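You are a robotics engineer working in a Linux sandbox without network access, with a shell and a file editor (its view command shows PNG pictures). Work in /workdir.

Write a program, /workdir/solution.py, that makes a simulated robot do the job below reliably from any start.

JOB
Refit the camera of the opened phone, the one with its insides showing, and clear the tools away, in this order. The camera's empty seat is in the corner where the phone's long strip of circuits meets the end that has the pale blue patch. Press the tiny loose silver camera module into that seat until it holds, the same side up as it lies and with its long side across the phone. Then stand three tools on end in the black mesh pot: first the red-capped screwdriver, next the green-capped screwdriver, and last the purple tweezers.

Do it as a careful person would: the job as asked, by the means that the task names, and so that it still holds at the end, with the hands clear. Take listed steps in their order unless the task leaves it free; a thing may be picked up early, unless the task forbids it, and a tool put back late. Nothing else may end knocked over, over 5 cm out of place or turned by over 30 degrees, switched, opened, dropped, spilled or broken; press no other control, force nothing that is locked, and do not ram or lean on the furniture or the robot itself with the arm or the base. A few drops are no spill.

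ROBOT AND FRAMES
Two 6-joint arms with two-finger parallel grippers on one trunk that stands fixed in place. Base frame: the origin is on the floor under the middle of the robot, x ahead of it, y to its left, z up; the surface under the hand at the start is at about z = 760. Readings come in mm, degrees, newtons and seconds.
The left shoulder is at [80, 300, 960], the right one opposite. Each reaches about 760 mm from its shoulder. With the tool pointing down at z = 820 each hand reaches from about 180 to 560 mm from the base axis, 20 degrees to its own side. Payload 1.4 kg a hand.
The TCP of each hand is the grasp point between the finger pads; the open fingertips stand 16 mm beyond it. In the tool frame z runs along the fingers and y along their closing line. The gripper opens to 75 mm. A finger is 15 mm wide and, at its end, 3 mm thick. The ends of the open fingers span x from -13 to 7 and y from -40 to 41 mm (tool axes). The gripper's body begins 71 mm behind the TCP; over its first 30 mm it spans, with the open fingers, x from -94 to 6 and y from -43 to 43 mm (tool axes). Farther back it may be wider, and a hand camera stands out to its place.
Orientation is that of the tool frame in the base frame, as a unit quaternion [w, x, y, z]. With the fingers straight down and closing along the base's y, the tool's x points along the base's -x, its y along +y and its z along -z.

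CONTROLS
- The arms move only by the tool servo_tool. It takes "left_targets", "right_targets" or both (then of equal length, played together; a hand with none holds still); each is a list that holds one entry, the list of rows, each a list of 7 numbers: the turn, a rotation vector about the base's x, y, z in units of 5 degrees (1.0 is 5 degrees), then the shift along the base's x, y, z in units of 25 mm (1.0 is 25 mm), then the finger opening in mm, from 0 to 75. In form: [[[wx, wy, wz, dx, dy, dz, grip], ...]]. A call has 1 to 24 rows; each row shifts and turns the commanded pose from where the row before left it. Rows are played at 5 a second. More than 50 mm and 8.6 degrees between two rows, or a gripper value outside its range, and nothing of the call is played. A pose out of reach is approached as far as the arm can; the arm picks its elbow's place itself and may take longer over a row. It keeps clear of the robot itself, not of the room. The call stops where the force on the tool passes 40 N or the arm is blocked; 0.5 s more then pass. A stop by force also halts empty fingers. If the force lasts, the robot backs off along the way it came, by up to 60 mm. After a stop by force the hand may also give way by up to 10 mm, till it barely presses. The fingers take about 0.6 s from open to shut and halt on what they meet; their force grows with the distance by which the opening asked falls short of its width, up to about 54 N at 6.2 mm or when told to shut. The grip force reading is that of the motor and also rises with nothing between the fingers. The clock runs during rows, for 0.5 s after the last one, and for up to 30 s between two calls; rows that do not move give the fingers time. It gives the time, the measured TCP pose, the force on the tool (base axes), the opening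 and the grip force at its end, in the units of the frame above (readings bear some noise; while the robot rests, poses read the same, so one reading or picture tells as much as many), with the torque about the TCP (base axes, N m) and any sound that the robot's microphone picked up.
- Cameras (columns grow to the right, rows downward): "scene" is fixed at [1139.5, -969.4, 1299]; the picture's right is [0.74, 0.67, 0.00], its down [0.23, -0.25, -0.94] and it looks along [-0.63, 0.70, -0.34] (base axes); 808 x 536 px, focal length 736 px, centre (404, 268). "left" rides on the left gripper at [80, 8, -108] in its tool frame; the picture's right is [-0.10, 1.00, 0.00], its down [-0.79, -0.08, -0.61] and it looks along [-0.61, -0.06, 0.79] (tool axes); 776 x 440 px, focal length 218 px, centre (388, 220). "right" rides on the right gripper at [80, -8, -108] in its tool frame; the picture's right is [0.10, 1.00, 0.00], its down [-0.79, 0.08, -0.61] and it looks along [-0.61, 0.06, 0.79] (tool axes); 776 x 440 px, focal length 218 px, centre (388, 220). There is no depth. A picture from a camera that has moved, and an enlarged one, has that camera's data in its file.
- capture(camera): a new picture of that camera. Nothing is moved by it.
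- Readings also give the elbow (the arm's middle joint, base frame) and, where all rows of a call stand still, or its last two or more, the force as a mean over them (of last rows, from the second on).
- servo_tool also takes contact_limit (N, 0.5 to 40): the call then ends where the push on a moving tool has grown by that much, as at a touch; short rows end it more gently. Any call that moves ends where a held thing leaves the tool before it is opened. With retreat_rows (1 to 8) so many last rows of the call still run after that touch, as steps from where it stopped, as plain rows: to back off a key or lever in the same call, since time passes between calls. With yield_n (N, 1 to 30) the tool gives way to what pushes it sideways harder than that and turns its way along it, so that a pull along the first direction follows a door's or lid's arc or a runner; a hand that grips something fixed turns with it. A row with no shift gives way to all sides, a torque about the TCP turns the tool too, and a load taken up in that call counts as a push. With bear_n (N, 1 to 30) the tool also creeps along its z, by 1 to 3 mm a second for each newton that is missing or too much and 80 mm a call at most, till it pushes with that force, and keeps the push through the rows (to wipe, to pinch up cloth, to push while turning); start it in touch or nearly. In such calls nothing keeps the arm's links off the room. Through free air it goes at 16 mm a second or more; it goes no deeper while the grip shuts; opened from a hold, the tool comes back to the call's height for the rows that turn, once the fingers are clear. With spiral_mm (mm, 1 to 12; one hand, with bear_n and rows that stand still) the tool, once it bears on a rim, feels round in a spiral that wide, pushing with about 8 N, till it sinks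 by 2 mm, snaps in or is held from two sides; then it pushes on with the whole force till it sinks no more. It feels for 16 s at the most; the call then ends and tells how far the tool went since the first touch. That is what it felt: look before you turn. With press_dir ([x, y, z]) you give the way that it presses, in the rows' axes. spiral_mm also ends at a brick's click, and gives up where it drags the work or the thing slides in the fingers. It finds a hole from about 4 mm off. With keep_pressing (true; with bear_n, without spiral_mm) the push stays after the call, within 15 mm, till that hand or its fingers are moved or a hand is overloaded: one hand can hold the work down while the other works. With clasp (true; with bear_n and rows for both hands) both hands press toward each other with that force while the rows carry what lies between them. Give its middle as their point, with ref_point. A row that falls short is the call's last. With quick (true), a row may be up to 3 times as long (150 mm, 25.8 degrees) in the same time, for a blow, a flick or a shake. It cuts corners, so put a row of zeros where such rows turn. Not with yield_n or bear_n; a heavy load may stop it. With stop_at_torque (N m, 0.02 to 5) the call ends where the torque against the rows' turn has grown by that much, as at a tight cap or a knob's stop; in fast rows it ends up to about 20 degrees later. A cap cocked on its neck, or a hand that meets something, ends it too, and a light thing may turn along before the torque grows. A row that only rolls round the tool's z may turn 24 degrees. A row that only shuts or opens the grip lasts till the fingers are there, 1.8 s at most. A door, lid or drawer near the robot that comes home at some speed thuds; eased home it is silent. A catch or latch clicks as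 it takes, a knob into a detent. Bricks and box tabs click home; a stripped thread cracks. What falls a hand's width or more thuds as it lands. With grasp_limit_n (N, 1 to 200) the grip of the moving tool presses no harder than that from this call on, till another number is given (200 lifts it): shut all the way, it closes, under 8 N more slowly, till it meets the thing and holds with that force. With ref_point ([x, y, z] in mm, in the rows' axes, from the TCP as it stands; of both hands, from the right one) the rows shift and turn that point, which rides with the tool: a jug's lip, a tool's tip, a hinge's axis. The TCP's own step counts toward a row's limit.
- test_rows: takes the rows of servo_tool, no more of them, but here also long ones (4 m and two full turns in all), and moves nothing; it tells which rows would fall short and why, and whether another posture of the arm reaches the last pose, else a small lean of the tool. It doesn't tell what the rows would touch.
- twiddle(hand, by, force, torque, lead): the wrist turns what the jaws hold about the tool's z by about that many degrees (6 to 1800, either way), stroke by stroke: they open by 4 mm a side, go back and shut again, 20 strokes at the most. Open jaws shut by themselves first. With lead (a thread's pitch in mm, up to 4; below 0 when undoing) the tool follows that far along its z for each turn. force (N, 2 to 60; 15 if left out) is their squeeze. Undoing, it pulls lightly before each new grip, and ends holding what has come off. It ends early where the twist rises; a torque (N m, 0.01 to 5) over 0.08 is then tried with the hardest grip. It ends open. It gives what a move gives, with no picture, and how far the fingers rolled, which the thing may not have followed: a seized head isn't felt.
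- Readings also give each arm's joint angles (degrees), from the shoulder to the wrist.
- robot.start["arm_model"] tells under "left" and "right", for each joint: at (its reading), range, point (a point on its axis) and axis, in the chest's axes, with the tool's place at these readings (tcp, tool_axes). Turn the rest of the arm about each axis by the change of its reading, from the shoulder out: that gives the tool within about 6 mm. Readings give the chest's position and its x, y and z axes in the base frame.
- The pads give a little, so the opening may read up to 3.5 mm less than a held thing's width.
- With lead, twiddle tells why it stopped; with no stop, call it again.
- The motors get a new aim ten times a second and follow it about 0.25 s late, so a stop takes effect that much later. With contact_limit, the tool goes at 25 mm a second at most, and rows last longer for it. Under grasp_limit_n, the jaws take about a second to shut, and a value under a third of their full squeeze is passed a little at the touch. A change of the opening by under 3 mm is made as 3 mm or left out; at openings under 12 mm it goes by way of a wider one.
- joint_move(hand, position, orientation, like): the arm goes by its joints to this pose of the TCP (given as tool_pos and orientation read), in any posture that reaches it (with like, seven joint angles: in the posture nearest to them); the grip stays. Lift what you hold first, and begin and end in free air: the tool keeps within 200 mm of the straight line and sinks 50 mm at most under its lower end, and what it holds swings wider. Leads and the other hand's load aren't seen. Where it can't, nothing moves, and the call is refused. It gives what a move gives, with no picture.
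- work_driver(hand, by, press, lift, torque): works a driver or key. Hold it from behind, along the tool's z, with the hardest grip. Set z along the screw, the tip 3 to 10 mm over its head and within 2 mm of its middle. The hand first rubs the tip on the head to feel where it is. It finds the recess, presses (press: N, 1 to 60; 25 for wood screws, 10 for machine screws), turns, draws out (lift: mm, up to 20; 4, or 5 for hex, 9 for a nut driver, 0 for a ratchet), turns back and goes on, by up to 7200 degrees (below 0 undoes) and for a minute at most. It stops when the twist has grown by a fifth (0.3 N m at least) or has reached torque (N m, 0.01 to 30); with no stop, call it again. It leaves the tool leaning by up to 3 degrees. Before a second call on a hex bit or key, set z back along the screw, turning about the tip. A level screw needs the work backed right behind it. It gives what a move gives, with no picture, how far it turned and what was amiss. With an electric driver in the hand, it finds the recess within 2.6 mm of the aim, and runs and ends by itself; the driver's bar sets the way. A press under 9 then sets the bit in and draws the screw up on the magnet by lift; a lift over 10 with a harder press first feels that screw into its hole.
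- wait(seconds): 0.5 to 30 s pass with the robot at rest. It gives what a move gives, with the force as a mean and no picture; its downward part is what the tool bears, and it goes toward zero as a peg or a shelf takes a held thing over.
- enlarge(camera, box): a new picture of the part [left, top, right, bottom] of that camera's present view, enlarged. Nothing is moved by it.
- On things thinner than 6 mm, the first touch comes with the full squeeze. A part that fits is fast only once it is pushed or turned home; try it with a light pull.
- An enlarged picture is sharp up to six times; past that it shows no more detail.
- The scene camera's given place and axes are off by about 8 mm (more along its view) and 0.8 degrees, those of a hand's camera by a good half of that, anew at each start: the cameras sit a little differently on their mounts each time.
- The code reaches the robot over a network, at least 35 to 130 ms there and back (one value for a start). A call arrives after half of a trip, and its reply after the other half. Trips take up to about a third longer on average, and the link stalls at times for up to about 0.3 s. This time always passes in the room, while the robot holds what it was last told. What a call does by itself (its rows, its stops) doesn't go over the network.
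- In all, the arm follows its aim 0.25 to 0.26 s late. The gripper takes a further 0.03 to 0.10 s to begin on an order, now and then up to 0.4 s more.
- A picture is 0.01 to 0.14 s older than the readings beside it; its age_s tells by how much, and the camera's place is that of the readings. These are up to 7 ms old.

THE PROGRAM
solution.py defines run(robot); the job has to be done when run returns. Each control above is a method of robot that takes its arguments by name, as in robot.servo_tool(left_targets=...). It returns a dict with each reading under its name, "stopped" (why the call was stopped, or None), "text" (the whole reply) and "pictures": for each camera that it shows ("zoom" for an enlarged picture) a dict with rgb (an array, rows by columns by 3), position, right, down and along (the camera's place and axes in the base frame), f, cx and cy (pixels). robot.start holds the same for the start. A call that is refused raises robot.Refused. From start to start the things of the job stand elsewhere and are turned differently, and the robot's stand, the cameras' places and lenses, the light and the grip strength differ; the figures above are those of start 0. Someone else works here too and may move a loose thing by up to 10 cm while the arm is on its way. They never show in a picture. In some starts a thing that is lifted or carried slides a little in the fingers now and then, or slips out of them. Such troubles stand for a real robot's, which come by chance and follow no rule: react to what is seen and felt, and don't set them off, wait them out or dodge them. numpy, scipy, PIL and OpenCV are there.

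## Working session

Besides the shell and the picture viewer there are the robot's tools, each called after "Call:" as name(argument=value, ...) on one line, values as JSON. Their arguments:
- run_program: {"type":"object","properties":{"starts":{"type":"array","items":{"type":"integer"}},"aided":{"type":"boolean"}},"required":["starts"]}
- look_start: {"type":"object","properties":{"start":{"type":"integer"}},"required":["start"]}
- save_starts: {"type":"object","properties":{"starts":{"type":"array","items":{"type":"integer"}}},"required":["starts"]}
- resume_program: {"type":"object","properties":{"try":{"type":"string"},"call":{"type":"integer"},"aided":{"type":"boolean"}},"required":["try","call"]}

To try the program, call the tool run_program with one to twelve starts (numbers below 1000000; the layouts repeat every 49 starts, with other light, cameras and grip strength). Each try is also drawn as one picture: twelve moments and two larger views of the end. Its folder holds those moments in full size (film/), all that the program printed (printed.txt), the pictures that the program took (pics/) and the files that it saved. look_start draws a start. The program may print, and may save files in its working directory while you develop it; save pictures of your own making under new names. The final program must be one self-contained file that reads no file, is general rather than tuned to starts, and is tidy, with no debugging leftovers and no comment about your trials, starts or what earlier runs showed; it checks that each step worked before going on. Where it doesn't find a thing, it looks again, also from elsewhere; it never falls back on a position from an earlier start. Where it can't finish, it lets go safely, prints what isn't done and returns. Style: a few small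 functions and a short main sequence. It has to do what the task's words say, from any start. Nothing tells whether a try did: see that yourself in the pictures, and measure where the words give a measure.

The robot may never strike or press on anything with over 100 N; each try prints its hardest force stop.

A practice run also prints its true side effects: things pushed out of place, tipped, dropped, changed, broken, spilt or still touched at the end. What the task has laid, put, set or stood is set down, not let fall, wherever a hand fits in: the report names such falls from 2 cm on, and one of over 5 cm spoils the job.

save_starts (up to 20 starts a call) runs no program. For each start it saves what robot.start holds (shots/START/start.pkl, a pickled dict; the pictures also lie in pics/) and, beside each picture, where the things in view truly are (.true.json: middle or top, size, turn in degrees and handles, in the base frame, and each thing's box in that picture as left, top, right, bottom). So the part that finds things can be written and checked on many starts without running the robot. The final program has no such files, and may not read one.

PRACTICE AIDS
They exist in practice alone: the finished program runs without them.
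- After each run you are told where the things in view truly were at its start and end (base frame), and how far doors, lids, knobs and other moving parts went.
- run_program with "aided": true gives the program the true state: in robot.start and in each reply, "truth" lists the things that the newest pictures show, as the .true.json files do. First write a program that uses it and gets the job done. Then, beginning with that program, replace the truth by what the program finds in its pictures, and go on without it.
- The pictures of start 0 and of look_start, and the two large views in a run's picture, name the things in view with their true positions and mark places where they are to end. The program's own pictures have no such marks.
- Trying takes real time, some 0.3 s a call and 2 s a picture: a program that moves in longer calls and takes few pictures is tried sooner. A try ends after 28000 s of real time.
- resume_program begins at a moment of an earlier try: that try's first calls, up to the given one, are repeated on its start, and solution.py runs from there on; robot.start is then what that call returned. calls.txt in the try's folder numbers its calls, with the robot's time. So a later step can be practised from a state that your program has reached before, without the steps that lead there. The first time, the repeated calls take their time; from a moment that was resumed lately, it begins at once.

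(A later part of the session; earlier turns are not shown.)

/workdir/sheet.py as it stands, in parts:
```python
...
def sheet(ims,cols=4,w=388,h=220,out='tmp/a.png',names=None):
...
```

```bash
cd /workdir && cat src/f_job.py
```

```text
# ---------------------------------------------------------------- taking and laying

def sight(arm, thing, place, hand):
    """The thing's exact pose, seen from just above `hand`, a pose in its frame."""
    arm.settle(place @ hand @ STAND_OFF, 3.0, 4)
    if thing.small:
        return confirm(arm.look(place[:3, 3], 5), LENSES if thing is MODULE else thing, place, 0.6)
    return confirm(arm.look(place[:3, 3], 1.4), thing, place, 0.45)


def pick(bench, place, grip):
    """Shut the fingers on the thing with their tips on the bench."""
    arm, thing = bench.arm, grip.thing
    arm.set_grip(grip.opening)
    bench.travel(bench.raised(place @ grip.tool @ STAND_OFF))
    bench.check_pot()
    with suppress(Unseen if thing.small else ()):
        place = sight(arm, thing, place, grip.tool)
    higher = arm.touch(place @ grip.tool)[2]
    if higher > 10:
        raise Failed(f"a finger landed on something beside the {thing.name}")
    bench.hold, bench.taken_at = grip._replace(tool=shifted(grip.tool, max(higher, 0) * UP)), place
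    t0 = arm.tool()  #D
    arm.nudge(5 * UP)
    arm.set_grip(0, grasp_limit_n=5 if thing.small else 40)
    log("shut", arm.tool()[:3, 3] - t0[:3, 3], arm.opening)  #D
    if not arm.holding() or arm.opening > grip.width + 3:
        let_go(arm, 12, 25)
        raise Failed(f"the fingers missed the {thing.name}")
    bench.check_pot()


def let_go(arm, by, back):
    """Open the fingers a little and draw them back along their length."""
    arm.set_grip(arm.opening + by)
    arm.settle(arm.tool() @ pose([0, 0, -back]), 4.0, 4)


def lay(bench, spot):
    """Set what the hand holds down on the bench."""
    tool = spot @ bench.hold.tool
    bench.carry(tool)
    bench.arm.touch(tool)
    let_go(bench.arm, 10, 25)


def put_down(bench):
    """Lay what the hand still holds on a bare spot near where it was taken, or else back in its place."""
    if bench.pot_moved():
        bench.look_over()
    thing, spot = bench.hold.thing, bench.taken_at
    onward = partial(regrip_cost, bench, [(grip, spot) for grip in grips_of(thing)])
    with suppress(Failed):
        _, spot = plan_laying(bench, thing, spot, [(0, bench.hold)], onward)
    lay(bench, spot)


def take(bench, thing, place, goals, flat=True):
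    """Take the thing for one of the goals and return that goal; None if it was only laid ready for a better grip."""
    bench.mark(thing, place)
    grip, goal, direct = plan(bench, thing, place, goals, flat)
    log("grip", fmt(grip.tool), grip[2:-1], "goal", fmt(goal), direct)  #D
    pick(bench, place, grip)
    return goal if direct else lay(bench, goal)


# ---------------------------------------------------------------- the camera module

def seek(bench, view, face, centre):
    """The pose and score of what looks most like this face of the module, on whatever it may lie."""
    found, score = locate([view], face, centre, 70)
    ground = (bench.height_at(level_grid(found[:3, 3], (7, 4), 1.0, yaw_of(found))) % CLUTTER).mean()
    log("seek module", face is BACK, fmt(found), score, ground)  #D
    return locate([view], face, np.r_[found[:2, 3], TABLE + ground + face.height], 6)[0], score


def find_module(bench, phone):
    """The side of the module that is up (MODULE or BACK), its pose, and whether it lies flat on the bare mat."""
    module, score = locate(bench.views, MODULE)
    log("find module", fmt(module), score)  #D
    if score > MODULE.least and bench.height_at(module[:3, 3], 8) % CLUTTER == 0:
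        return MODULE, module, True
    spots, backs = (phone @ SEAT_IN_PHONE, bench.arm.stopped_at, module, phone, bench.taken_at), []
    for spot in (spot for spot in spots if spot is not None):
        centre = np.r_[spot[:2, 3], TABLE + 5]
        bench.travel(bench.raised(pose(centre, pointing(bearing_of(spot) + bench.chance.uniform(-60, 60)))))
        view = bench.arm.look(centre, 3)
        dump([view], "seek")  #D
        module, score = seek(bench, view, LENSES, centre)
        if score > LENSES.least:
            return MODULE, module, False
        backs.append(seek(bench, view, BACK, centre))
    module, score = max(backs, key=lambda back: back[1])
    if score < BACK.least:
        raise Failed("the camera module is not to be seen")
    return BACK, module, False


def turn_over(bench, module):
    """Lay a module that has fallen on its face on a bare spot; tip it onto its edge there, and on till it lies flat."""
    bench.mark(BACK, module)
    arm, first = bench.arm, first_grips(bench, BACK, module, False)
    grip, spot = plan_laying(bench, BACK, module, first, partial(tipping_cost, bench))
    log("turn over", fmt(grip.tool), grip[2:-1], "at", fmt(spot))  #D
    pick(bench, module, grip)
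    lay(bench, spot)
    for _ in range(4):
        pick(bench, spot, TIPPING)
        spot = bench.taken_at
        for tool in (arm.tool(), spot @ TIPPED):
            arm.settle(shifted(tool, 18 * UP), 4.0, 3)
        arm.touch(spot @ TIPPED)
        let_go(arm, 10, 25)
        view = arm.look(spot[:3, 3], 4)
        dump([view], "tipped")  #D
        log("tipped", [locate([view], face, spot[:3, 3], 12)[1] for face in (LENSES, BACK)])  #D
        if any(locate([view], face, spot[:3, 3], 12)[1] > 0.66 for face in (LENSES, BACK)):
            return


def lies_in(module, seat):
    """Whether the module lies in the seat's narrow bay, where it can be slid home but not taken."""
    off = np.linalg.inv(seat) @ module
    log("module in seat", fmt(off))  #D
    return -5.5 < off[0, 3] < 7.5 and -4.5 < off[1, 3] < 3 and abs(off[1, 0]) < 0.3


def module_in(arm, seat):
    """Where the module lies; it has to be in the seat."""
    module = confirm(arm.look(seat[:3, 3], 5), LENSES, shifted(seat, MODULE.height * UP), 0.6)
    if not lies_in(module, seat):
        raise Failed("the camera module has missed its seat")
    return module


def drop_in_seat(bench, goal):
    """Line the module up with the seat, both seen in one picture, let it go just over it and return the seat."""
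    arm, over_seat = bench.arm, UP * (goal[2, 3] - TABLE - SEAT.height)
    beside = bench.raised(goal @ bench.hold.tool @ BESIDE, TABLE + 15)
    bench.carry(beside)
    arm.settle(beside, 2.5, 4)
    view = arm.look(goal[:3, 3], 4)
    seat = confirm(view, SEAT, shifted(goal, -over_seat), 0.6, 6.0)
    module = confirm(view, LENSES, arm.tool() @ np.linalg.inv(bench.hold.tool), 0.6)
    tool = shifted(seat, over_seat) @ np.linalg.inv(module) @ arm.tool()
    arm.settle(shifted(tool, 6 * UP), 1.5, 4)
    arm.settle(tool, 0.5, 20)
    log("drop miss", (arm.tool() - tool)[:3, 3], "dir", tool[:2, 0])  #D
    let_go(arm, 6, 36)
    return seat


def hand_across(bench, place, opening):
    """The hand, in the frame of a place in the bay, with its tips on that place and closing along the phone."""
    choice = cheapest(bench, [(hand_cost(bench, place, grip._replace(opening=opening)) + abs(grip.pitch), grip)
                              for grip in grips_of(MODULE) if grip.width == 10])
    if not choice:
        raise Failed("the hand has no room at the camera's seat")
    bench.arm.set_grip(opening)
    return shifted(choice[1].tool, MODULE.height * UP)


def push_off_ledge(bench, module, seat):
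    """Push a module that may rest on the circuit board's edge into the bay, with one finger outside the end wall."""
    along, across, _ = apply(np.linalg.inv(seat), module[:3, 3])
    if across < -1:
        place = seat @ pose([along, 3, 1.5])
        tool = place @ hand_across(bench, place, 30)
        bench.travel(tool @ STAND_OFF)
        bench.arm.touch(tool)
        bench.arm.nudge(5 * UP)
        bench.arm.set_grip(15)
        log("nipped", bench.arm.opening, (bench.arm.tool() - tool)[:3, 3])  #D
        let_go(bench.arm, 10, 25)


def steer(arm, module, seat):
    """Drag and turn the module under the fingertips, in small steps, until it lies over the seat or snaps in."""
    seat = seat @ pose([0, 0, 0], turn("z", 0 if seat[:3, 0] @ module[:3, 0] > 0 else 180))
    goal = seat @ np.linalg.inv(module) @ arm.tool()
    for _ in range(12):
        miss, spin = (goal - arm.tool())[:2, 3], yaw_of(goal @ np.linalg.inv(arm.tool()))
        log("   steer", miss, spin)  #D
        if "snap" in arm.heard or (np.linalg.norm(miss) < 1.5 and abs(spin) < 2):
            return
        arm.bear(1, 3, miss / max(4.0, 1.2 * np.linalg.norm(miss)), np.clip(spin / 3, -2, 2))


def press(bench, module, seat):
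    """Press the module home with the shut fingertips."""
    arm, hand = bench.arm, hand_across(bench, module, 0)
    log("press", fmt(module @ hand))  #D
    bench.travel(module @ hand @ STAND_OFF)
    module = sight(arm, MODULE, module, hand)
    if np.linalg.norm(arm.touch(module @ hand)[:2]) > 3.5:
        raise Failed("the fingertips came down beside the camera module")
    for force in (10, 18, 30):
        arm.bear(force, 10)
        if arm.tool()[2, 3] < (module @ hand)[2, 3] - 15:
            raise Failed("the phone has given way under the fingertips")
        if "snap" in arm.heard and force > 10:
            break
    arm.bear(1, 12)
    snapped = "snap" in arm.heard
    steer(arm, module, seat)
    arm.settle(module @ hand @ STAND_OFF, 4.0, 5)
    if not snapped:
        raise Failed("the camera module has not snapped in")
    confirm(arm.look(module[:3, 3], 5), LENSES, module, 0.6)


def refit_camera(bench):
    """True once the module has snapped into its seat; False if it was only turned over or laid ready."""
    bench.look_over()
    phone = bench.find(PHONE)
    bench.mark(PHONE, phone)
    (side, module, flat), seat = find_module(bench, phone), phone @ SEAT_IN_PHONE
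    if side is BACK:
        turn_over(bench, module)
        return False
    if not lies_in(module, seat):
        goal = take(bench, MODULE, module, [(0, seat @ pose(9 * UP, turn("z", spin))) for spin in (0, 180)], flat)
        if goal is None:
            return False
        seat = drop_in_seat(bench, goal)
        module = module_in(bench.arm, seat)
    elif "snap" not in bench.arm.heard:
        push_off_ledge(bench, module, seat)
    press(bench, module, seat)
    return True


# ---------------------------------------------------------------- the tools

def places_in_pot(bench, lean):
    """(cost, pose) of a tool just over the pot's floor, tip down, leaning away from the hand and best to that side.

    The tip is aimed at the near half, so that it still finds the mouth if the tool has swung down in the fingers.
    """
    return [(abs(side - lean) / 5 + (height - inward) / 3,
             pose([*bench.pot[:2, 3], POT_FLOOR + height], turn("z", bearing_of(bench.pot) + side + 180))
             @ pose([inward, 0, 0], turn("y", 90 - tilt)) @ pose([-63, 0, 0]))
            for side, tilt, height, inward in product(range(-40, 41, 20), (16, 20, 26), (8, 14), (10, 20))]


def lower_into_pot(bench, goal):
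    """Let the held tool down into the pot, a little to the side where it catches on something, and let go."""
    arm, tool, bench.potted = bench.arm, goal @ bench.hold.tool, bench.hold.thing
    bench.travel(bench.raised(tool))
    arm.settle(bench.raised(tool), 3.0, 3)
    bench.check_pot()
    bench.level = POT_FLOOR + 145
    # The limit grows from try to try, since in a stretched arm the joints' friction alone reads as a touch.
    for aside, limit in ((0, 10), (6, 20), (-6, 28)):
        with suppress(Stopped):
            for height in (25, 0):
                arm.settle(shifted(tool, height * UP + aside * tool[:3, 1]), 2.5, 2, contact_limit=limit)
                log("lowered", height, arm.tool()[:3, 3] - tool[:3, 3], arm.opening, odd(arm.reply))  #D
        log("inserted", aside, arm.tool()[:3, 3] - tool[:3, 3], arm.opening, odd(arm.reply))  #D
        if not arm.holding():
            raise Failed("the tool has slipped from the fingers")
        bench.check_pot()
        if arm.tool()[2, 3] < tool[2, 3] + 8:
            return let_go(arm, 14, 35)
    raise Failed("the tool does not go into the pot")


def stand_in_pot(bench, thing, lean):
    """True once the tool was brought to the pot and is seen standing in it; until then, make one move toward that."""
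    bench.look_over()
    if thing is bench.potted and thing in bench.standing:
        return True
    goal = take(bench, thing, bench.find(thing), places_in_pot(bench, lean))
    if goal is not None:
        lower_into_pot(bench, goal)
    return False


# ---------------------------------------------------------------- the job

def learn_arm(bench):
    views = survey(bench.arm)
    calibrate(bench.arm, views)
    dump(views, "survey")  #D
    return True


def withdraw(bench):
    bench.travel(bench.raised(pose([380, -300, 950], pointing())))
    return True


def keep_trying(bench, step, *details):
    """Repeat the step, each time with an empty hand, until it reports that it is done."""
    for _ in range(14):
        try:
            if bench.arm.holding():
                put_down(bench)
            if step(bench, *details):
                return True
        except (Failed, bench.arm.robot.Refused) as trouble:
            print(f"Trying again: {trouble}")
            log("TROUBLE", trouble, odd(bench.arm.reply), fmt(bench.arm.tool()), bench.arm.opening)  #D
    return False


def run(robot):
    bench = Bench(Arm(robot))
    start_log(bench.arm)  #D
    todo = [("calibrate the arm", learn_arm),
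            ("refit the camera", refit_camera),
            ("stand the red-capped screwdriver in the pot", stand_in_pot, RED, 40),
            ("stand the green-capped screwdriver in the pot", stand_in_pot, GREEN, -40),
            ("stand the purple tweezers in the pot", stand_in_pot, TWEEZERS, 0)]
    while todo and keep_trying(bench, *todo[0][1:]):
        todo.pop(0)
    keep_trying(bench, withdraw)
    print("Not done: " + "; ".join(step[0] for step in todo) if todo else "The job is done.")
```

```bash
cd /workdir && cat src/b_arm.py src/d_find.py
```

```text
# ---------------------------------------------------------------- the arm and its camera

CAMERA_MOUNT = pose([79.8, -7.7, -107.8], turn("ZYX", [84.4, 0.0, -37.7]))
JOINT_PLAY = np.array([0.16, 0.03, 0.01, 0.01, 0.05, 0.035])
# Spread of the errors that calibrate() finds: five joint zeros, camera shift, camera turn, wrist sag.
ERROR_SPREAD = np.array([1.0, 1.0, 2.0, 2.0, 2.5, 3.5, 3.5, 3.5, 0.4, 0.4, 0.4, 0.1])


@cache
def hand_parts(opening):
    """Corners of the hand's convex parts in the tool frame: fingers, finger roots, body, motor, camera."""
    def prism(outline, side):
        return [(x, side * (opening / 2 + y), z) for x, z, thick in outline for y in (0, thick)]

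    def box(xs, ys, zs):
        return [(x, y, z) for x in xs for y in ys for z in zs]

    blade = [(6, 16, 3), (-8, 16, 3), (-13, 4, 6), (-52, -40, 18), (-52, -66, 26), (8, -66, 26), (7, 0, 8)]
    root = [(-52, -40, 18), (-92, -52, 26), (-92, -66, 26), (-52, -66, 26)]
    camera = [turn("y", angle) @ [21, y, 0] + [80, -8, -112] for angle in range(0, 360, 45) for y in (-16, 16)]
    return [np.array(part, float) for part in (
        prism(blade, 1), prism(blade, -1), prism(root, 1), prism(root, -1), box((-94, 6), (-45, 45), (-90, -66)),
        box((-90, -12), (-32, 32), (-200, -90)), camera)]


class View:
    """A picture of the hand's camera, with the joint angles at which it was taken."""

    def __init__(self, arm, picture):
        self.arm, self.rgb, self.joints, self.opening = arm, picture["rgb"], arm.joints + arm.play, arm.opening
        focal, column, row = picture["f"], picture["cx"] - 0.5, picture["cy"] - 0.5
        self.lens = np.array([[focal, 0, column], [0, focal, row], [0, 0, 1]])

    def camera(self):
        return self.arm.tool_at(self.joints) @ self.arm.mount()

    def pixels(self, points):
        seen = apply(np.linalg.inv(self.camera()), points) @ self.lens.T
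        return seen[..., :2] / np.maximum(seen[..., 2:], 1e-3)

    def parts_in_view(self):
        return [apply(self.arm.tool_at(self.joints), np.maximum(part, -140)) for part in hand_parts(self.opening)[:-1]]

    @lru_cache(32)
    def clear_of_robot(self, margin):
        mask = np.full(self.rgb.shape[:2], 255, np.uint8)
        for part in self.parts_in_view():
            cv2.fillConvexPoly(mask, cv2.convexHull(self.pixels(part).clip(-1e4, 1e4).astype(np.int32)), 0)
        return cv2.erode(mask, np.ones((3, 3)), iterations=max(1, round(margin * self.lens[0, 0] / 130)))

    def sample(self, grid, margin=2.0):
        """The colours seen at a grid of points; nan where the robot hides them or they are out of view."""
        where = self.pixels(grid).astype(np.float32)
        colours = cv2.remap(self.rgb, where, None, cv2.INTER_LINEAR).astype(np.float32)
        colours[cv2.remap(self.clear_of_robot(margin), where, None, cv2.INTER_NEAREST) == 0] = np.nan
        return colours


class SceneView(View):
    """A new picture of the fixed camera."""

    def __init__(self, arm):
        self.picture = arm.robot.capture(camera="scene")["pictures"]["scene"]
        super().__init__(arm, self.picture)

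    def camera(self):
        return pose(self.picture["position"], np.transpose([self.picture[axis] for axis in ("right", "down", "along")]))

    def parts_in_view(self):
        tool, (swing, lift) = self.arm.tool_at(self.joints), self.joints[:2]
        elbow = ARM_BASE + turn("ZY", [swing, lift]) @ UP * UPPER_ARM
        wrist = apply(tool, -WRIST_TO_TCP - [[0, 0, WRIST], [0, 0, 0]])
        return [[ARM_BASE, elbow], [elbow, *wrist], *(apply(tool, part) for part in hand_parts(self.opening))]


class Arm:
    """The right arm, moved and read in true poses rather than in the motors' readings."""

    def __init__(self, robot):
        self.robot, self.errors, self.stand = robot, np.zeros(len(ERROR_SPREAD)), np.eye(4)
        self.joints, self.play, self.grip, self.heard, self.stopped_at = None, np.zeros(6), 75.0, "", None
        self.note(robot.start)

    def note(self, reply):
        w, x, y, z = reply["right_orientation"]
        self.reading = pose(reply["right_tool_pos"], Rotation.from_quat([x, y, z, w]).as_matrix())
        joints = joints_of(self.reading)
        if self.joints is not None:
            self.play = np.clip(self.play - (joints - self.joints), -JOINT_PLAY, JOINT_PLAY)
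        self.joints, self.opening = joints, reply["right_gripper_width"]
        self.clock, self.reply = reply["clock"], reply  #D
        self.heard += " ".join(line for line in reply["text"].splitlines() if line.startswith("heard"))

    def joint_errors(self, joints):
        """What the joints' zeros and the arm's weight add to the angles that the motors read."""
        _, lift, elbow, flex, side, _ = np.radians(joints)
        pitch = np.pi - lift - elbow - flex
        hand = np.sin(pitch) * (1.0 + 0.55 * np.sin(side))
        forearm = hand + 5.8 * np.sin(lift + elbow - np.radians(ELBOW_ZERO))
        sag = np.array([0, 0.04 * (forearm + 9.2 * np.sin(lift)), 0.02 * forearm,
                        0.33 * hand + 0.1 * np.tanh(30 * hand), 0.6 * np.cos(pitch) * np.cos(side), 0])
        return np.r_[0, self.errors[:5]] + sag * (1 + self.errors[11])

    def tool_at(self, joints):
        return self.stand @ pose_of(joints + self.joint_errors(joints))

    def tool(self):
        return self.tool_at(self.joints + self.play)

    def mount(self):
        return CAMERA_MOUNT @ pose(self.errors[5:8], turn("xyz", self.errors[8:11]))

    def reading_for(self, tool):
        joints = joints_of(np.linalg.inv(self.stand) @ tool)
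        return pose_of(joints - self.joint_errors(joints))

    def reaches(self, tool, margin=3.0):
        return reachable(np.linalg.inv(self.stand) @ tool, 0.0) and reachable(self.reading_for(tool), margin)

    def holding(self):
        return self.grip == 0 and self.opening > 1.5

    def play_rows(self, steps, **options):
        """Play steps of (turn in degrees, shift in mm)."""
        rows = [[*(step[:3] / 5), *(step[3:] / 25), self.grip] for step in np.array(steps, float)]
        for first in range(0, len(rows), 24):
            reply = self.robot.servo_tool(right_targets=[np.array(rows[first:first + 24]).tolist()], **options)
            self.note(reply)
            if reply["stopped"]:
                self.note(self.robot.wait(seconds=1.0))
                self.stopped_at = self.tool()
                raise Stopped(reply["stopped"].split(";")[0])

    def follow(self, readings, **options):
        """Play a path, with a new call wherever the first joint turns back, so as to keep track of its play."""
        path = [self.reading, *readings]
        steps = [np.r_[Rotation.from_matrix(b[:3, :3] @ a[:3, :3].T).as_rotvec(degrees=True), b[:3, 3] - a[:3, 3]]
                 for a, b in zip(path, readings)]
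        leftward = np.diff([joints_of(reading)[0] for reading in path]) > 0
        for leg in np.split(np.array(steps), np.flatnonzero(np.diff(leftward)) + 1):
            self.play_rows(leg, **options)

    def move(self, *tools, step=25.0, **options):
        """Go through the poses without a stop."""
        if not all(self.reaches(tool, 0.5) for tool in tools):
            raise Failed("a pose is out of reach")
        stops = [self.reading, *map(self.reading_for, tools)]
        self.follow([on_way for start, goal in zip(stops, stops[1:]) for on_way in way(start, goal, step)], **options)

    def settle(self, tool, within, tries=12, **options):
        """Come to rest at a pose despite the joints' friction."""
        for attempt in range(tries):
            now = self.tool()
            miss = tool[:3, 3] - now[:3, 3]
            askew = Rotation.from_matrix(tool[:3, :3] @ now[:3, :3].T).magnitude() > np.radians(1.5 + within / 4)
            log("   settle", within, attempt, miss, askew) if within < 2 else 0  #D
            if not askew and np.linalg.norm(miss * [1, 1, 0.4]) < within * (1 + attempt / 12):
                return
            if askew or np.linalg.norm(miss) > 6:
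                self.move(tool, step=25.0 if within > 5 else 12.0, **options)
            else:
                self.nudge(miss)

    def nudge(self, by):
        """A small shift by the three big joints alone, since the wrist's joints move in jerks."""
        rates = [(pose_of(self.joints + 0.1 * unit) - self.reading)[:3, 3] / 0.1 for unit in np.eye(6)[:3]]
        self.follow([pose_of(self.joints + np.r_[np.linalg.solve(np.transpose(rates), by), 0, 0, 0])])

    def touch(self, tool):
        """Come down on a surface near the pose, in steps so as not to drift aside, and return the miss."""
        self.settle(shifted(tool, 9 * UP), 1.5, 5)
        for _ in range(5):
            miss = (tool - self.tool())[:3, 3]
            log("   step", -miss, self.reply["right_wrist_force"])  #D
            if miss[2] > -2.5:
                break
            self.nudge([*miss[:2], -2.5])
        self.bear(3)
        log("touch", (self.tool() - tool)[:3, 3])  #D
        return (self.tool() - tool)[:3, 3]

    def bear(self, force, rows=6, wipe=(0, 0), spin=0):
        """Creep down until the fingertips push with this force, and wipe and turn by that much a row."""
        self.play_rows([[0, 0, spin, *wipe, 0]] * rows, bear_n=force, press_dir=[0, 0, -1])
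        log("   bear", force, "tip", apply(self.tool(), [0, 0, 16]), "yaw", yaw_of(self.tool()), self.reply["right_wrist_force"], odd(self.reply))  #D

    def set_grip(self, opening, **options):
        if opening != self.grip:
            self.grip = float(opening)
            self.play_rows(np.zeros((3, 6)), **options)

    def look(self, at=None, zoom=1.0):
        """A picture from the hand's camera once the arm rests, enlarged about the point `at` if that is given."""
        for _ in range(6):
            before = self.joints
            self.note(self.robot.wait(seconds=0.5))
            log("   still moving", self.joints - before) if np.abs(self.joints - before).max() >= 0.2 else 0  #D
            if np.abs(self.joints - before).max() < 0.2:
                break
        if at is None:
            return View(self, self.robot.capture(camera="right")["pictures"]["right"])
        whole = View(self, self.robot.start["pictures"]["right"])
        size = np.array(whole.rgb.shape[1::-1])
        corner = np.clip(whole.pixels(at) - size / zoom / 2, 0, size - size / zoom - 0.01)
        reply = self.robot.enlarge(camera="right", box=[*corner.tolist(), *(corner + size / zoom).tolist()])
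        return View(self, reply["pictures"]["zoom"])


def level_grid(centre, half, step, yaw=0.0):
    """Points of a level rectangle about centre; rows run along its x, columns along its y."""
    xs, ys = (step * np.arange(-round(h / step), round(h / step) + 1) for h in np.broadcast_to(half, 2))
    return apply(pose(centre, turn("z", yaw)), np.stack(np.meshgrid(xs, ys, [0.0], indexing="ij"), -1)[:, :, 0])


@cache
def bench_grid(height, step=1.0):
    return level_grid(MIDDLE + height * UP, [280, 300], step)


# ---------------------------------------------------------------- finding things

MAT, STEEL, BOARD = (75, 85, 105), (185, 187, 190), (52, 52, 50)
FLOOR, LENS, PURPLE = (140, 146, 152), (30, 30, 32), (185, 110, 220)


def tint(*weights):
    """A cue that mixes red, green and blue on a scale where the light's strength and colour only add a constant."""
    return lambda image, step: cv2.GaussianBlur(np.float32(np.log(image + 12.0) @ weights), (3, 3), 0.7)


lightness, redness, greenness, warmth = tint(0.33, 0.33, 0.33), tint(1, -1, 0), tint(-0.5, 1, -0.5), tint(0.5, 0.5, -1)


def outlines(image, step):
    """A cue for edges and thin lines, be they light or dark."""
    return cv2.GaussianBlur(np.sqrt(np.hypot(*np.gradient(lightness(image, step)))), None, 1.5 / step)


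class Thing:
    """A thing as seen from above: the height of its face, the box that is compared, its cues and painted patches.

    A patch is (x from, x to, y from, y to, corner radius, colour); a tool's working end points along its +x.
    The relief tells by such rectangles how high the thing stands in the fingers' way.
    """

    def __init__(self, name, height, half, cues, patches, yaws=360, least=0.6):
        self.name, self.height, self.half, self.cues, self.patches = name, height, half, cues, patches
        self.step, self.least, self.small = min(2.7, np.sqrt(np.prod(half)) / 13), least, max(half) < 20
        self.yaws = np.arange(0, yaws, 100 * self.step / max(half))
        self.relief = [(-half[0] - 3, half[0] + 3, -half[1] - 2, half[1] + 2, 1)]

    def drawn(self, step):
        spots = level_grid([0, 0, 0], self.half, step)[..., :2]
        image = np.zeros(spots.shape[:2] + (3,)) + MAT
        for x0, x1, y0, y1, radius, colour in self.patches:
            beyond = np.abs(spots - [(x0 + x1) / 2, (y0 + y1) / 2]) - [(x1 - x0) / 2 - radius, (y1 - y0) / 2 - radius]
            distance = np.linalg.norm(np.maximum(beyond, 0), axis=2) + np.minimum(beyond.max(2), 0) - radius
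            image += np.clip(0.5 - distance / (1.5 * step), 0, 1)[..., None] * (colour - image)
        return image


def screwdriver(name, cap, cue):
    return Thing(name, 7, (68, 12), (lightness, cue), [
        (37, 63, -1.2, 1.2, 0, (110, 110, 110)), (10, 38, -3.8, 3.8, 0, STEEL), (-54, 22, -4.7, 4.7, 0, STEEL),
        (-63, -52, -9.7, 9.7, 4, cap)])


PHONE = Thing("phone", 3, (82, 42), (lightness, outlines), [
    (-77.5, 77.5, -37, 37, 9, STEEL), (-75.5, 75.5, -35, 35, 7, FLOOR), (-60.5, 48, 13.5, 34, 0, BOARD),
    (48.5, 74.5, -33, 34, 3, BOARD), (-75.5, -53.5, -32, 6, 1, BOARD), (-73.6, -61.3, 10.2, 27.8, 0, BOARD),
    (-25.5, -2, 15, 33, 0, STEEL), (2.5, 14.5, 26, 33, 0, FLOOR), (-38.5, -18.5, -14, 7, 4, (155, 170, 195)),
    (-71.5, -62.5, -13, -1, 0, STEEL), (-60.5, -57, -29, -10, 0, FLOOR), (53.5, 67.5, 13, 25, 0, (165, 140, 105)),
    (50.5, 58.5, -7, 4, 0, FLOOR), (67.5, 74.5, -4, 6, 0, FLOOR)], least=0.5)
PHONE.relief = [(-84, 84, -44, 44, 1), (-78, 78, -38, 38, 7), (-74, 74, -34, 34, 1.5), (-59, 74, 13, 34, 4.5),
                (48, 74, -34, 34, 4.5), (-74, -53, -34, 8, 4.5)]
SEAT_IN_PHONE = pose([-68.5, 19, 0], turn("z", 90))
SEAT = Thing("seat", 1, (10.4, 7.2), (lightness,), [
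    (-20, 20, -20, 20, 0, FLOOR), (-8.8, 8.8, -6.15, 6.15, 0, BOARD)], yaws=180)
MODULE = Thing("camera module", 3, (12, 9), (lightness, warmth), [
    (-8, 8, -5, 5, 0.8, (140, 138, 135)), (-6.7, -1.3, -2.7, 2.7, 2.7, LENS), (1.3, 6.7, -2.7, 2.7, 2.7, LENS)],
    yaws=180, least=0.56)
LENSES = Thing("camera module", 3, (7.6, 4.4), (lightness,), MODULE.patches, yaws=180, least=0.78)
BACK = Thing("camera module", 3, (10, 7), (lightness, warmth), [(-8, 8, -5, 5, 0.3, (170, 170, 175))],
             yaws=180, least=0.86)
POT = Thing("pot", 6, (50, 50), (warmth,), [
    (-40, 40, -40, 40, 40, (45, 44, 41)), (-36, 36, -36, 36, 36, (60, 59, 55))], yaws=1, least=0.72)
RED = screwdriver("red-capped screwdriver", (175, 45, 55), redness)
GREEN = screwdriver("green-capped screwdriver", (110, 165, 70), greenness)
TWEEZERS = Thing("pair of purple tweezers", 5, (68, 12), (outlines, greenness), [
    (0, 42, -5.5, -3, 0, BOARD), (0, 42, 3, 5.5, 0, BOARD), (40, 60, -3, 3, 0, BOARD),
    (-64, -50, -3.3, 3.3, 3.3, PURPLE), (-57, -40, -5.3, 5.3, 5, PURPLE), (-47, 0, -7.3, 7.3, 7, PURPLE),
    (-10, 7, -6.2, 6.2, 2, PURPLE)])


def mosaic(views, grid):
    """The median of the colours that the views show at a grid of points."""
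    samples = np.sort([view.sample(grid) for view in views], axis=0)
    count = np.isfinite(samples).sum(0, keepdims=True)
    return (np.take_along_axis(samples, (count - 1) // 2, 0) + np.take_along_axis(samples, count // 2, 0))[0] / 2


def likeness(image, template):
    seen = np.isfinite(image)
    return max(0.0, np.corrcoef(image[seen], template[seen])[0, 1]) if seen.mean() > 0.3 else 0.0


def search(views, thing, centre, reach, yaws):
    """The pose within reach of centre, at one of the yaws, at which the views look most like the thing."""
    step = thing.step
    grid = level_grid(centre, reach + max(thing.half), step)
    seen, drawn = mosaic(views, grid), thing.drawn(step)
    seen = np.where(np.isfinite(seen), seen, np.nanmedian(seen, axis=(0, 1)))
    pairs = [(cue(seen, step), cue(drawn, step)) for cue in thing.cues]
    middle, best = (len(seen) - 1) / 2, (-1.0, pose(centre))
    for yaw in yaws:
        spin = cv2.getRotationMatrix2D((middle, middle), -yaw, 1)
        scores = [cv2.matchTemplate(cv2.warpAffine(image, spin, image.shape, borderMode=cv2.BORDER_REPLICATE), template,
                                    cv2.TM_CCOEFF_NORMED).clip(0) for image, template in pairs]
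        _, score, _, corner = cv2.minMaxLoc(np.prod(scores, axis=0))
        if score > best[0]:
            offset = step * (np.array(corner[::-1]) + (np.array(drawn.shape[:2]) - 1) / 2 - middle)
            best = score, pose(grid.mean((0, 1)), turn("z", yaw)) @ pose([*offset, 0])
    return best[1]


def refine(views, thing, guess):
    """The pose near guess that fits the views best, and how well it does (1 at most)."""
    step = max(thing.half) / 80
    templates, flat = [cue(thing.drawn(step), step) for cue in thing.cues], level_grid([0, 0, 0], thing.half, step)

    def moved(x):
        return guess @ pose([x[0], x[1], 0], turn("z", np.degrees(x[2] / max(thing.half))))

    def misfit(x):
        seen = mosaic(views, apply(moved(x), flat))
        scores = [likeness(cue(seen, step), template) for cue, template in zip(thing.cues, templates)]
        return -np.prod(scores) ** (1 / len(scores))

    options = dict(initial_simplex=2 * step * np.r_[np.zeros((1, 3)), np.eye(3)], xatol=step / 10, fatol=1e-3)
    best = minimize(misfit, np.zeros(3), method="Nelder-Mead", options=options)
    return moved(best.x), -best.fun


def locate(views, thing, centre=None, reach=250.0):
    """The thing's pose and its score, at any yaw and anywhere on the bench unless a centre is given."""
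    centre = MIDDLE + thing.height * UP if centre is None else centre
    return refine(views, thing, search(views, thing, centre, reach, thing.yaws))


def confirm(view, thing, expected, least, reach=9.0):
    """The exact pose of a thing that has to be seen about where it is expected."""
    place, score = refine([view], thing, search([view], thing, expected[:3, 3], reach, [yaw_of(expected)]))
    log("confirm", thing.name, fmt(np.linalg.inv(expected) @ place), score)  #D
    dump([view], "confirm")  #D
    if score < least or np.linalg.norm((place - expected)[:3, 3]) > 1.5 * reach:
        raise Unseen(f"the {thing.name} is not where it should be")
    return place
```

```bash
cd /workdir && cat src/a_geometry.py; ls runs/058_start355 runs/058_start355/pics | head -150; cat runs/058_start355/printed.txt; echo; cat runs/058_start357/printed.txt; ls runs/058_start357/pics | grep -v json | tr '\n' ' '
```

```text
"""Refit the phone's camera module, then stand three tools in the mesh pot (right arm only).

The arm first calibrates itself from pictures of its hand camera. Each step then starts from new pictures of the bench,
finds its things by drawn templates, plans a grip that clears the pot and the wall, and is repeated until it is seen
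(or, for the module, heard) to be done. Poses are 4 x 4 matrices in the base frame (mm); angles are in degrees.
"""
from collections import namedtuple
from contextlib import suppress
from functools import cache, lru_cache, partial
from itertools import product

import cv2
import numpy as np
from scipy.ndimage import maximum_filter
from scipy.optimize import least_squares, minimize
from scipy.spatial import ConvexHull
from scipy.spatial.transform import Rotation

TABLE = 760.0
MIDDLE = np.array([480.0, -250.0, TABLE])
UP = np.array([0.0, 0.0, 1.0])

# The arm: base of the first joint, link lengths, wrist centre to TCP, joint ranges.
ARM_BASE = np.array([60.0, -300.0, 960.0])
SHOULDER, UPPER_ARM, FOREARM, WRIST, ELBOW_ZERO = 20.0, 264.0, 252.3, 74.0, 13.75
WRIST_TO_TCP = np.array([44.0, 0.0, 166.4])
JOINT_RANGE = np.array([[-148, -88, 20, -88, 2, -118], [173, 118, 175, 88, 178, 118]])


class Failed(Exception):
    """A step did not work."""


class Unseen(Failed):
    """A picture does not show what it should."""


class Stopped(Failed):
    """The robot ended a move early."""


# ---------------------------------------------------------------- geometry

def turn(axes, angles):
    return Rotation.from_euler(axes, angles, degrees=True).as_matrix()


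def pose(position, rotation=np.eye(3)):
    matrix = np.eye(4)
    matrix[:3, :3], matrix[:3, 3] = rotation, position
    return matrix


def apply(matrix, points):
    return np.asarray(points, float) @ matrix[:3, :3].T + matrix[:3, 3]


def shifted(matrix, by):
    return pose(by) @ matrix


def pointing(yaw=0.0, pitch=0.0, lean=0.0):
    """Fingers down, then pitched forward (away from the camera), leant sideways and turned by yaw."""
    return turn("ZXY", [yaw, lean, 180 - pitch])


def yaw_of(matrix):
    return np.degrees(np.arctan2(matrix[1, 0], matrix[0, 0]))


def bearing_of(place):
    """The direction in which the arm reaches out to the place."""
    return np.degrees(np.arctan2(place[1, 3] - ARM_BASE[1], place[0, 3] - ARM_BASE[0]))


def joints_of(tool):
    """Joint angles for a pose of the TCP; where the arm is too short, the elbow's is out of range."""
    x, _, z = tool[:3, :3].T
    wrist = apply(tool, -WRIST_TO_TCP) - ARM_BASE
    swing = np.arctan2(wrist[1], wrist[0])
    out, side = np.array([np.cos(swing), np.sin(swing), 0]), np.array([-np.sin(swing), np.cos(swing), 0])
    pitch = np.arctan2(z @ out, -z[2])
    reach = wrist @ out - SHOULDER - WRIST * np.sin(pitch)
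    height = wrist[2] + WRIST * np.cos(pitch)
    cos_bend = (reach ** 2 + height ** 2 - UPPER_ARM ** 2 - FOREARM ** 2) / (2 * UPPER_ARM * FOREARM)
    bend = np.arccos(np.clip(cos_bend, -1, 1))
    lift = np.arctan2(reach, height) - np.arctan2(FOREARM * np.sin(bend), UPPER_ARM + FOREARM * np.cos(bend))
    elbow = bend + np.radians(ELBOW_ZERO)
    back = -out * np.cos(pitch) - UP * np.sin(pitch)
    roll = np.arctan2(np.cross(back, x) @ z, back @ x)
    return np.degrees([swing, lift, elbow, np.pi - lift - elbow - pitch, np.arccos(np.clip(z @ side, -1, 1)), roll])


def pose_of(joints):
    swing, lift, elbow, flex, side, roll = joints
    pitch = 180 - lift - elbow - flex
    wrist = (turn("y", lift) @ UP * UPPER_ARM + turn("y", lift + elbow - ELBOW_ZERO) @ UP * FOREARM
             - turn("y", -pitch) @ UP * WRIST + [SHOULDER, 0, 0])
    rotation = turn("ZY", [swing, 180 - pitch]) @ turn("XZ", [side - 90, roll])
    return pose(ARM_BASE + turn("z", swing) @ wrist + rotation @ WRIST_TO_TCP, rotation)


def reachable(tool, margin=2.0):
    joints = joints_of(tool)
    return bool(np.all(joints > JOINT_RANGE[0] + margin) and np.all(joints < JOINT_RANGE[1] - margin))


def spin_between(start, goal):
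    """The turn about the vertical from one pose of the hand to another, the way round that the wrist allows."""
    spin, by_joints = yaw_of(goal @ np.linalg.inv(start)), (joints_of(goal) - joints_of(start)) @ [1, 0, 0, 0, 0, -1]
    return spin + 360 * round((by_joints - spin) / 360)


def way(start, goal, step=25.0):
    """Poses up to the goal: the TCP on a straight line, the wrist turning by the way its joints allow."""
    first, last, shift = joints_of(start), joints_of(goal), goal[:3, 3] - start[:3, 3]
    count = int(max(np.linalg.norm(shift) / step, np.abs(last - first).sum() / 7)) + 1
    shares = np.arange(1, count + 1) / count
    by_joints = [pose_of(first + share * (last - first)) for share in shares]
    straight = [pose(start[:3, 3] + share * shift, on_way[:3, :3]) for share, on_way in zip(shares, by_joints)]
    return straight if all(reachable(on_way, 0.5) for on_way in straight) else by_joints


runs/058_start355:
calls.txt
film
film.png
pics
printed.txt
solution.py

runs/058_start355/pics:
000_left.json
000_left.png
000_right.json
000_right.png
000_scene.json
000_scene.png
004_right.json
004_right.png
008_right.json
008_right.png
012_right.json
012_right.png
016_right.json
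016_right.png
019_right.json
019_right.png
023_right.json
023_right.png
026_right.json
026_right.png
032_right.json
032_right.png
037_right.json
037_right.png
041_right.json
041_right.png
046_right.json
046_right.png
050_right.json
050_right.png
054_right.json
054_right.png
055_scene.json
055_scene.png
058_right.json
058_right.png
062_right.json
062_right.png
065_right.json
065_right.png
069_right.json
069_right.png
073_scene.json
073_scene.png
076_zoom.json
076_zoom.png
094_right.json
094_right.png
095_scene.json
095_scene.png
098_right.json
098_right.png
102_right.json
102_right.png
105_right.json
105_right.png
109_right.json
109_right.png
113_scene.json
113_scene.png
117_zoom.json
117_zoom.png
128_scene.json
128_scene.png
145_right.json
145_right.png
146_scene.json
146_scene.png
149_right.json
149_right.png
152_right.json
152_right.png
156_right.json
156_right.png
159_right.json
159_right.png
163_scene.json
163_scene.png
166_zoom.json
166_zoom.png
176_scene.json
176_scene.png
186_right.json
186_right.png
187_scene.json
187_scene.png
190_right.json
190_right.png
193_right.json
193_right.png
196_right.json
196_right.png
200_right.json
200_right.png
203_scene.json
203_scene.png
206_zoom.json
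206_zoom.png
213_scene.json
213_scene.png
220_zoom.json
220_zoom.png
228_zoom.json
228_zoom.png
236_zoom.json
236_zoom.png
253_zoom.json
253_zoom.png
258_right.json
258_right.png
259_scene.json
259_scene.png
262_right.json
262_right.png
265_right.json
265_right.png
268_right.json
268_right.png
272_right.json
272_right.png
276_scene.json
276_scene.png
280_zoom.json
280_zoom.png
287_scene.json
287_scene.png
293_scene.json
293_scene.png
296_scene.json
296_scene.png
303_right.json
303_right.png
304_scene.json
304_scene.png
307_right.json
307_right.png
310_right.json
310_right.png
313_right.json
313_right.png
316_right.json
Trying again: stopped in row 3 (right hand): the held thing left the tool
Trying again: stopped in row 1 (right hand): the held thing left the tool
Trying again: the pair of purple tweezers is not where it should be
Trying again: the hand has no room to move the pair of purple tweezers
Trying again: the hand has no room to move the pair of purple tweezers
Trying again: the hand has no room to move the pair of purple tweezers
Trying again: the hand has no room to move the pair of purple tweezers
Trying again: the hand has no room to move the pair of purple tweezers
Trying again: the hand has no room to move the pair of purple tweezers
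Trying again: the hand has no room to move the pair of purple tweezers
Trying again: the hand has no room to move the pair of purple tweezers
Trying again: the hand has no room to move the pair of purple tweezers
Trying again: the hand has no room to move the pair of purple tweezers
Trying again: the hand has no room to move the pair of purple tweezers
Trying again: the hand has no room to move the pair of purple tweezers
Not done: stand the purple tweezers in the pot

Trying again: stopped in row 24 (right hand): the held thing left the tool
Trying again: the camera module is not to be seen
Trying again: the camera module is not to be seen
Trying again: the camera module is not to be seen
Trying again: the camera module is not to be seen
Trying again: the camera module is not to be seen
Trying again: the camera module is not to be seen
Trying again: the camera module is not to be seen
Trying again: a pose is out of reach
Trying again: the camera module is not to be seen
Trying again: the camera module is not to be seen
Trying again: the camera module is not to be seen
Trying again: the fingers missed the camera module
Trying again: the camera module is not to be seen
Not done: refit the camera; stand the red-capped screwdriver in the pot; stand the green-capped screwdriver in the pot; stand the purple tweezers in the pot
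000_left.png 000_right.png 000_scene.png 004_right.png 008_right.png 012_right.png 016_right.png 019_right.png 023_right.png 026_right.png 033_right.png 038_right.png 042_right.png 047_right.png 051_right.png 057_right.png 058_scene.png 061_right.png 066_right.png 070_right.png 073_right.png 079_scene.png 083_zoom.png 094_scene.png 107_right.png 108_scene.png 111_right.png 114_right.png 118_right.png 121_right.png 125_zoom.png 128_zoom.png 133_zoom.png 138_zoom.png 143_zoom.png 146_right.png 147_scene.png 150_right.png 153_right.png 156_right.png 162_right.png 165_zoom.png 169_zoom.png 173_zoom.png 178_zoom.png 184_zoom.png 188_right.png 189_scene.png 192_right.png 195_right.png 198_right.png 202_right.png 205_zoom.png 208_zoom.png 212_zoom.png 215_zoom.png 221_zoom.png 224_right.png 225_scene.png 228_right.png 231_right.png 234_right.png 237_right.png 241_zoom.png 244_zoom.png 248_zoom.png 253_zoom.png 256_zoom.png 259_right.png 260_scene.png 263_right.png 266_right.png 269_right.png 272_right.png 275_zoom.png 279_zoom.png 284_zoom.png 288_zoom.png 292_zoom.png 296_right.png 297_scene.png 300_right.png 303_right.png 307_right.png 310_right.png 314_zoom.png 317_zoom.png 320_zoom.png 324_zoom.png 329_zoom.png 332_right.png 333_scene.png 336_right.png 339_right.png 342_right.png 345_right.png 348_zoom.png 352_zoom.png 357_zoom.png 361_zoom.png 364_zoom.png 368_right.png 369_scene.png 372_right.png 375_right.png 378_right.png 381_right.png 384_zoom.png 387_zoom.png 391_right.png 392_scene.png 395_right.png 398_right.png 401_right.png 404_right.png 407_zoom.png 410_zoom.png 416_zoom.png 419_zoom.png 424_zoom.png 427_right.png 428_scene.png 431_right.png 434_right.png 437_right.png 440_right.png 443_zoom.png 446_zoom.png 450_zoom.png 453_zoom.png 458_zoom.png 461_right.png 462_scene.png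 467_right.png 471_right.png 474_right.png 477_right.png 480_zoom.png 483_zoom.png 489_zoom.png 492_zoom.png 497_zoom.png 500_right.png 501_scene.png 504_right.png 507_right.png 510_right.png 514_right.png 518_zoom.png 521_zoom.png 526_zoom.png 531_zoom.png 536_zoom.png 540_scene.png 544_zoom.png 558_right.png 559_scene.png 562_right.png 565_right.png 568_right.png 571_right.png 574_zoom.png 577_zoom.png 581_zoom.png 584_zoom.png 587_zoom.png 
```

```bash
cd /workdir && cat sheet.py; P=runs/058_start357/pics; python sheet.py 2 776 $P/083_zoom.png $P/125_zoom.png $P/128_zoom.png $P/133_zoom.png $P/138_zoom.png $P/143_zoom.png
```

```text
import cv2,sys,numpy as np,os
def sheet(ims,cols=4,w=388,h=220,out='tmp/a.png',names=None):
    o=[]
    for i,m in enumerate(ims):
        k=min(w/m.shape[1],h/m.shape[0]); r=cv2.resize(m,None,fx=k,fy=k,interpolation=cv2.INTER_AREA if k<1 else cv2.INTER_CUBIC)
        c=np.zeros((h,w,3),np.uint8); c[:min(h,r.shape[0]),:min(w,r.shape[1])]=r[:h,:w]
        if names: cv2.putText(c,str(names[i]),(3,14),0,.45,(0,255,255))
        o.append(c)
    while len(o)%cols: o.append(o[0]*0)
    cv2.imwrite(out,np.vstack([np.hstack(o[i:i+cols]) for i in range(0,len(o),cols)]))
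if __name__=='__main__':
    cols,w=int(sys.argv[1]),int(sys.argv[2]); fs=sys.argv[3:]
    sheet([cv2.imread(f) for f in fs],cols,w,w*440//776,names=[os.path.basename(f)[:-4] for f in fs])
```

View /workdir/tmp/a.png

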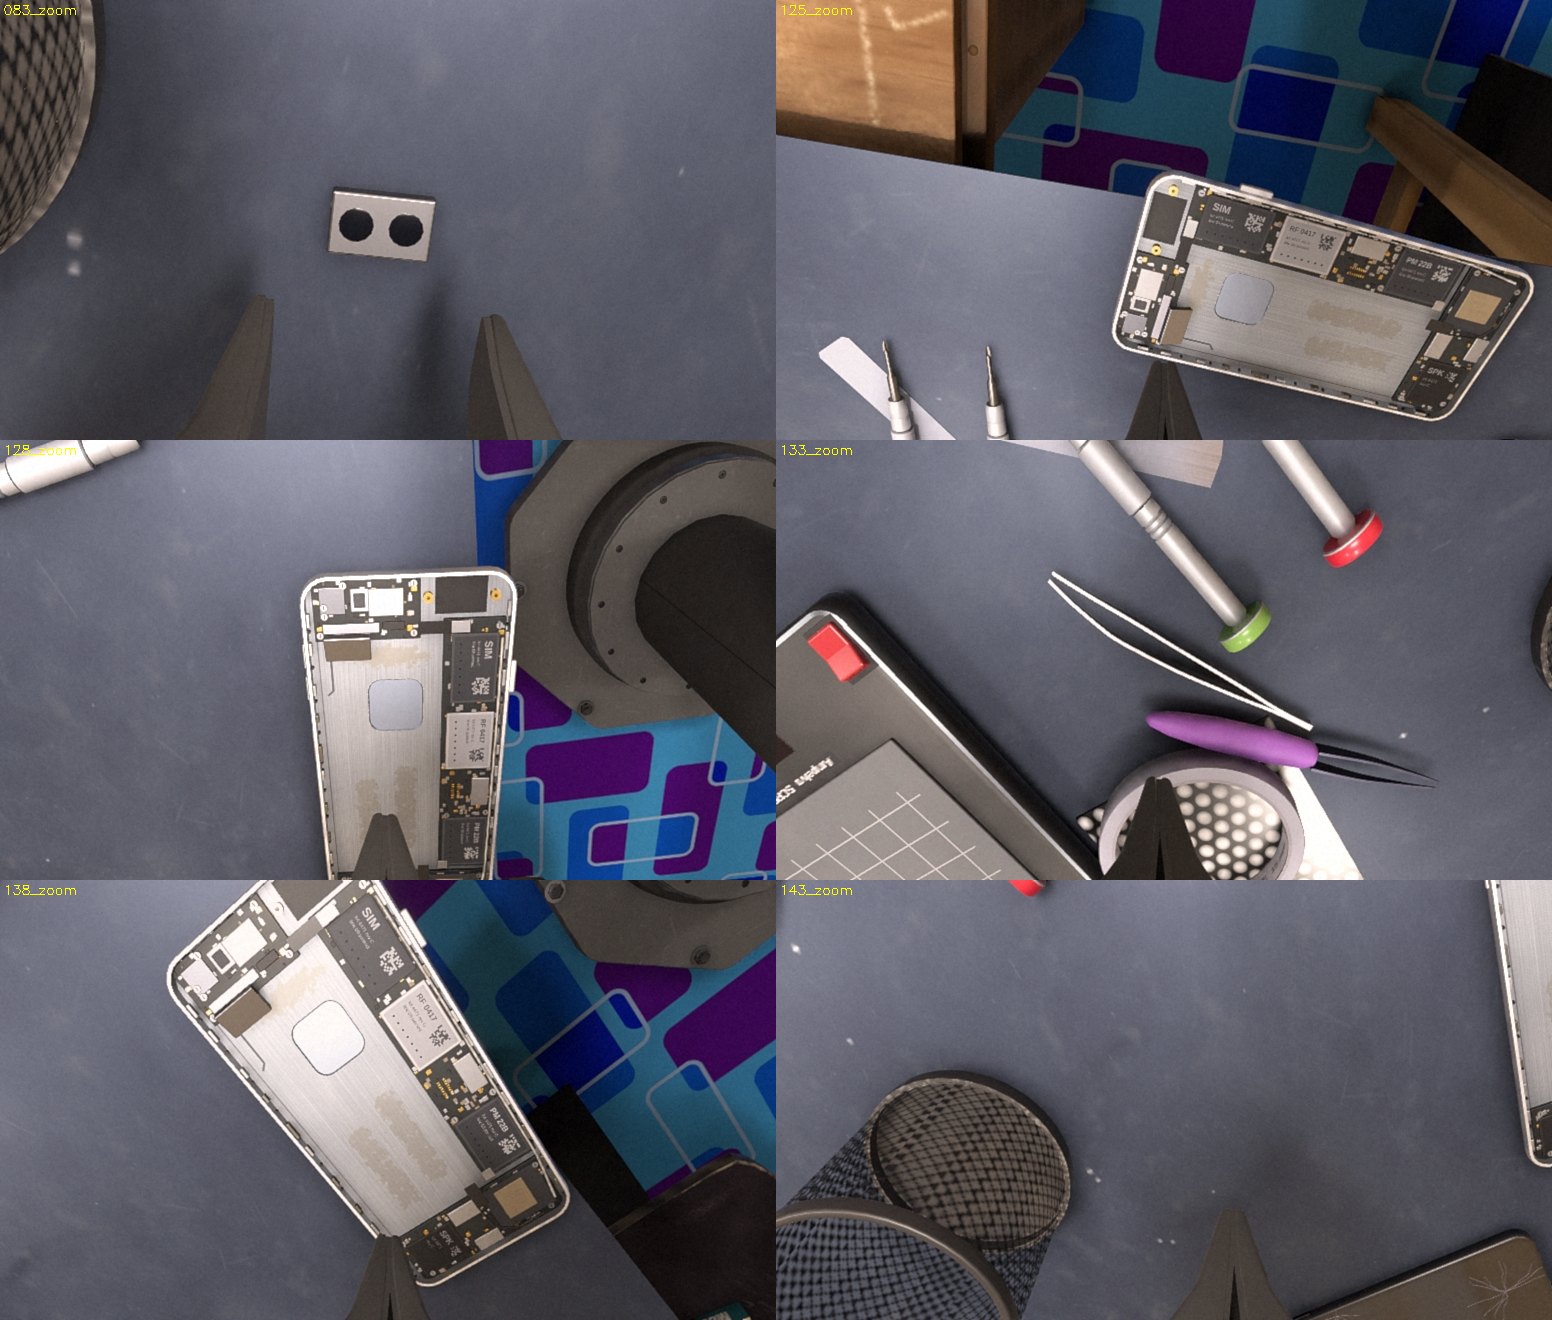

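```bash
cd /workdir && python - <<'E'
import cv2,numpy as np
from sheet import sheet
P='runs/058_start357/pics/'
a=[cv2.imread(P+'125_zoom.png')[260:390,330:500],cv2.imread(P+'128_zoom.png')[140:270,280:450],cv2.imread(P+'138_zoom.png')[60:190,160:330]]
for n in ('165','169','178','205','208','215','536','544'):
    a.append(cv2.imread(P+n+'_zoom.png'))
sheet(a,3,520,390)
E
sed -n 88,110p runs/058_start357/calls.txt | cut -c1-220
```

```text
88 137.1 s capture
89 137.1 s capture
90 139.6 s servo_tool
91 140.7 s wait
92 140.8 s capture
93 143.2 s servo_tool
94 144.3 s wait
95 144.3 s capture
96 146.9 s servo_tool
97 148.0 s wait
98 148.1 s capture
99 151.2 s servo_tool
100 152.2 s wait
101 152.3 s capture
102 157.1 s servo_tool
103 158.2 s wait
104 158.2 s enlarge
105 162.0 s servo_tool
106 163.0 s wait
107 163.1 s enlarge
108 169.2 s servo_tool
109 172.0 s servo_tool
110 173.1 s wait
```

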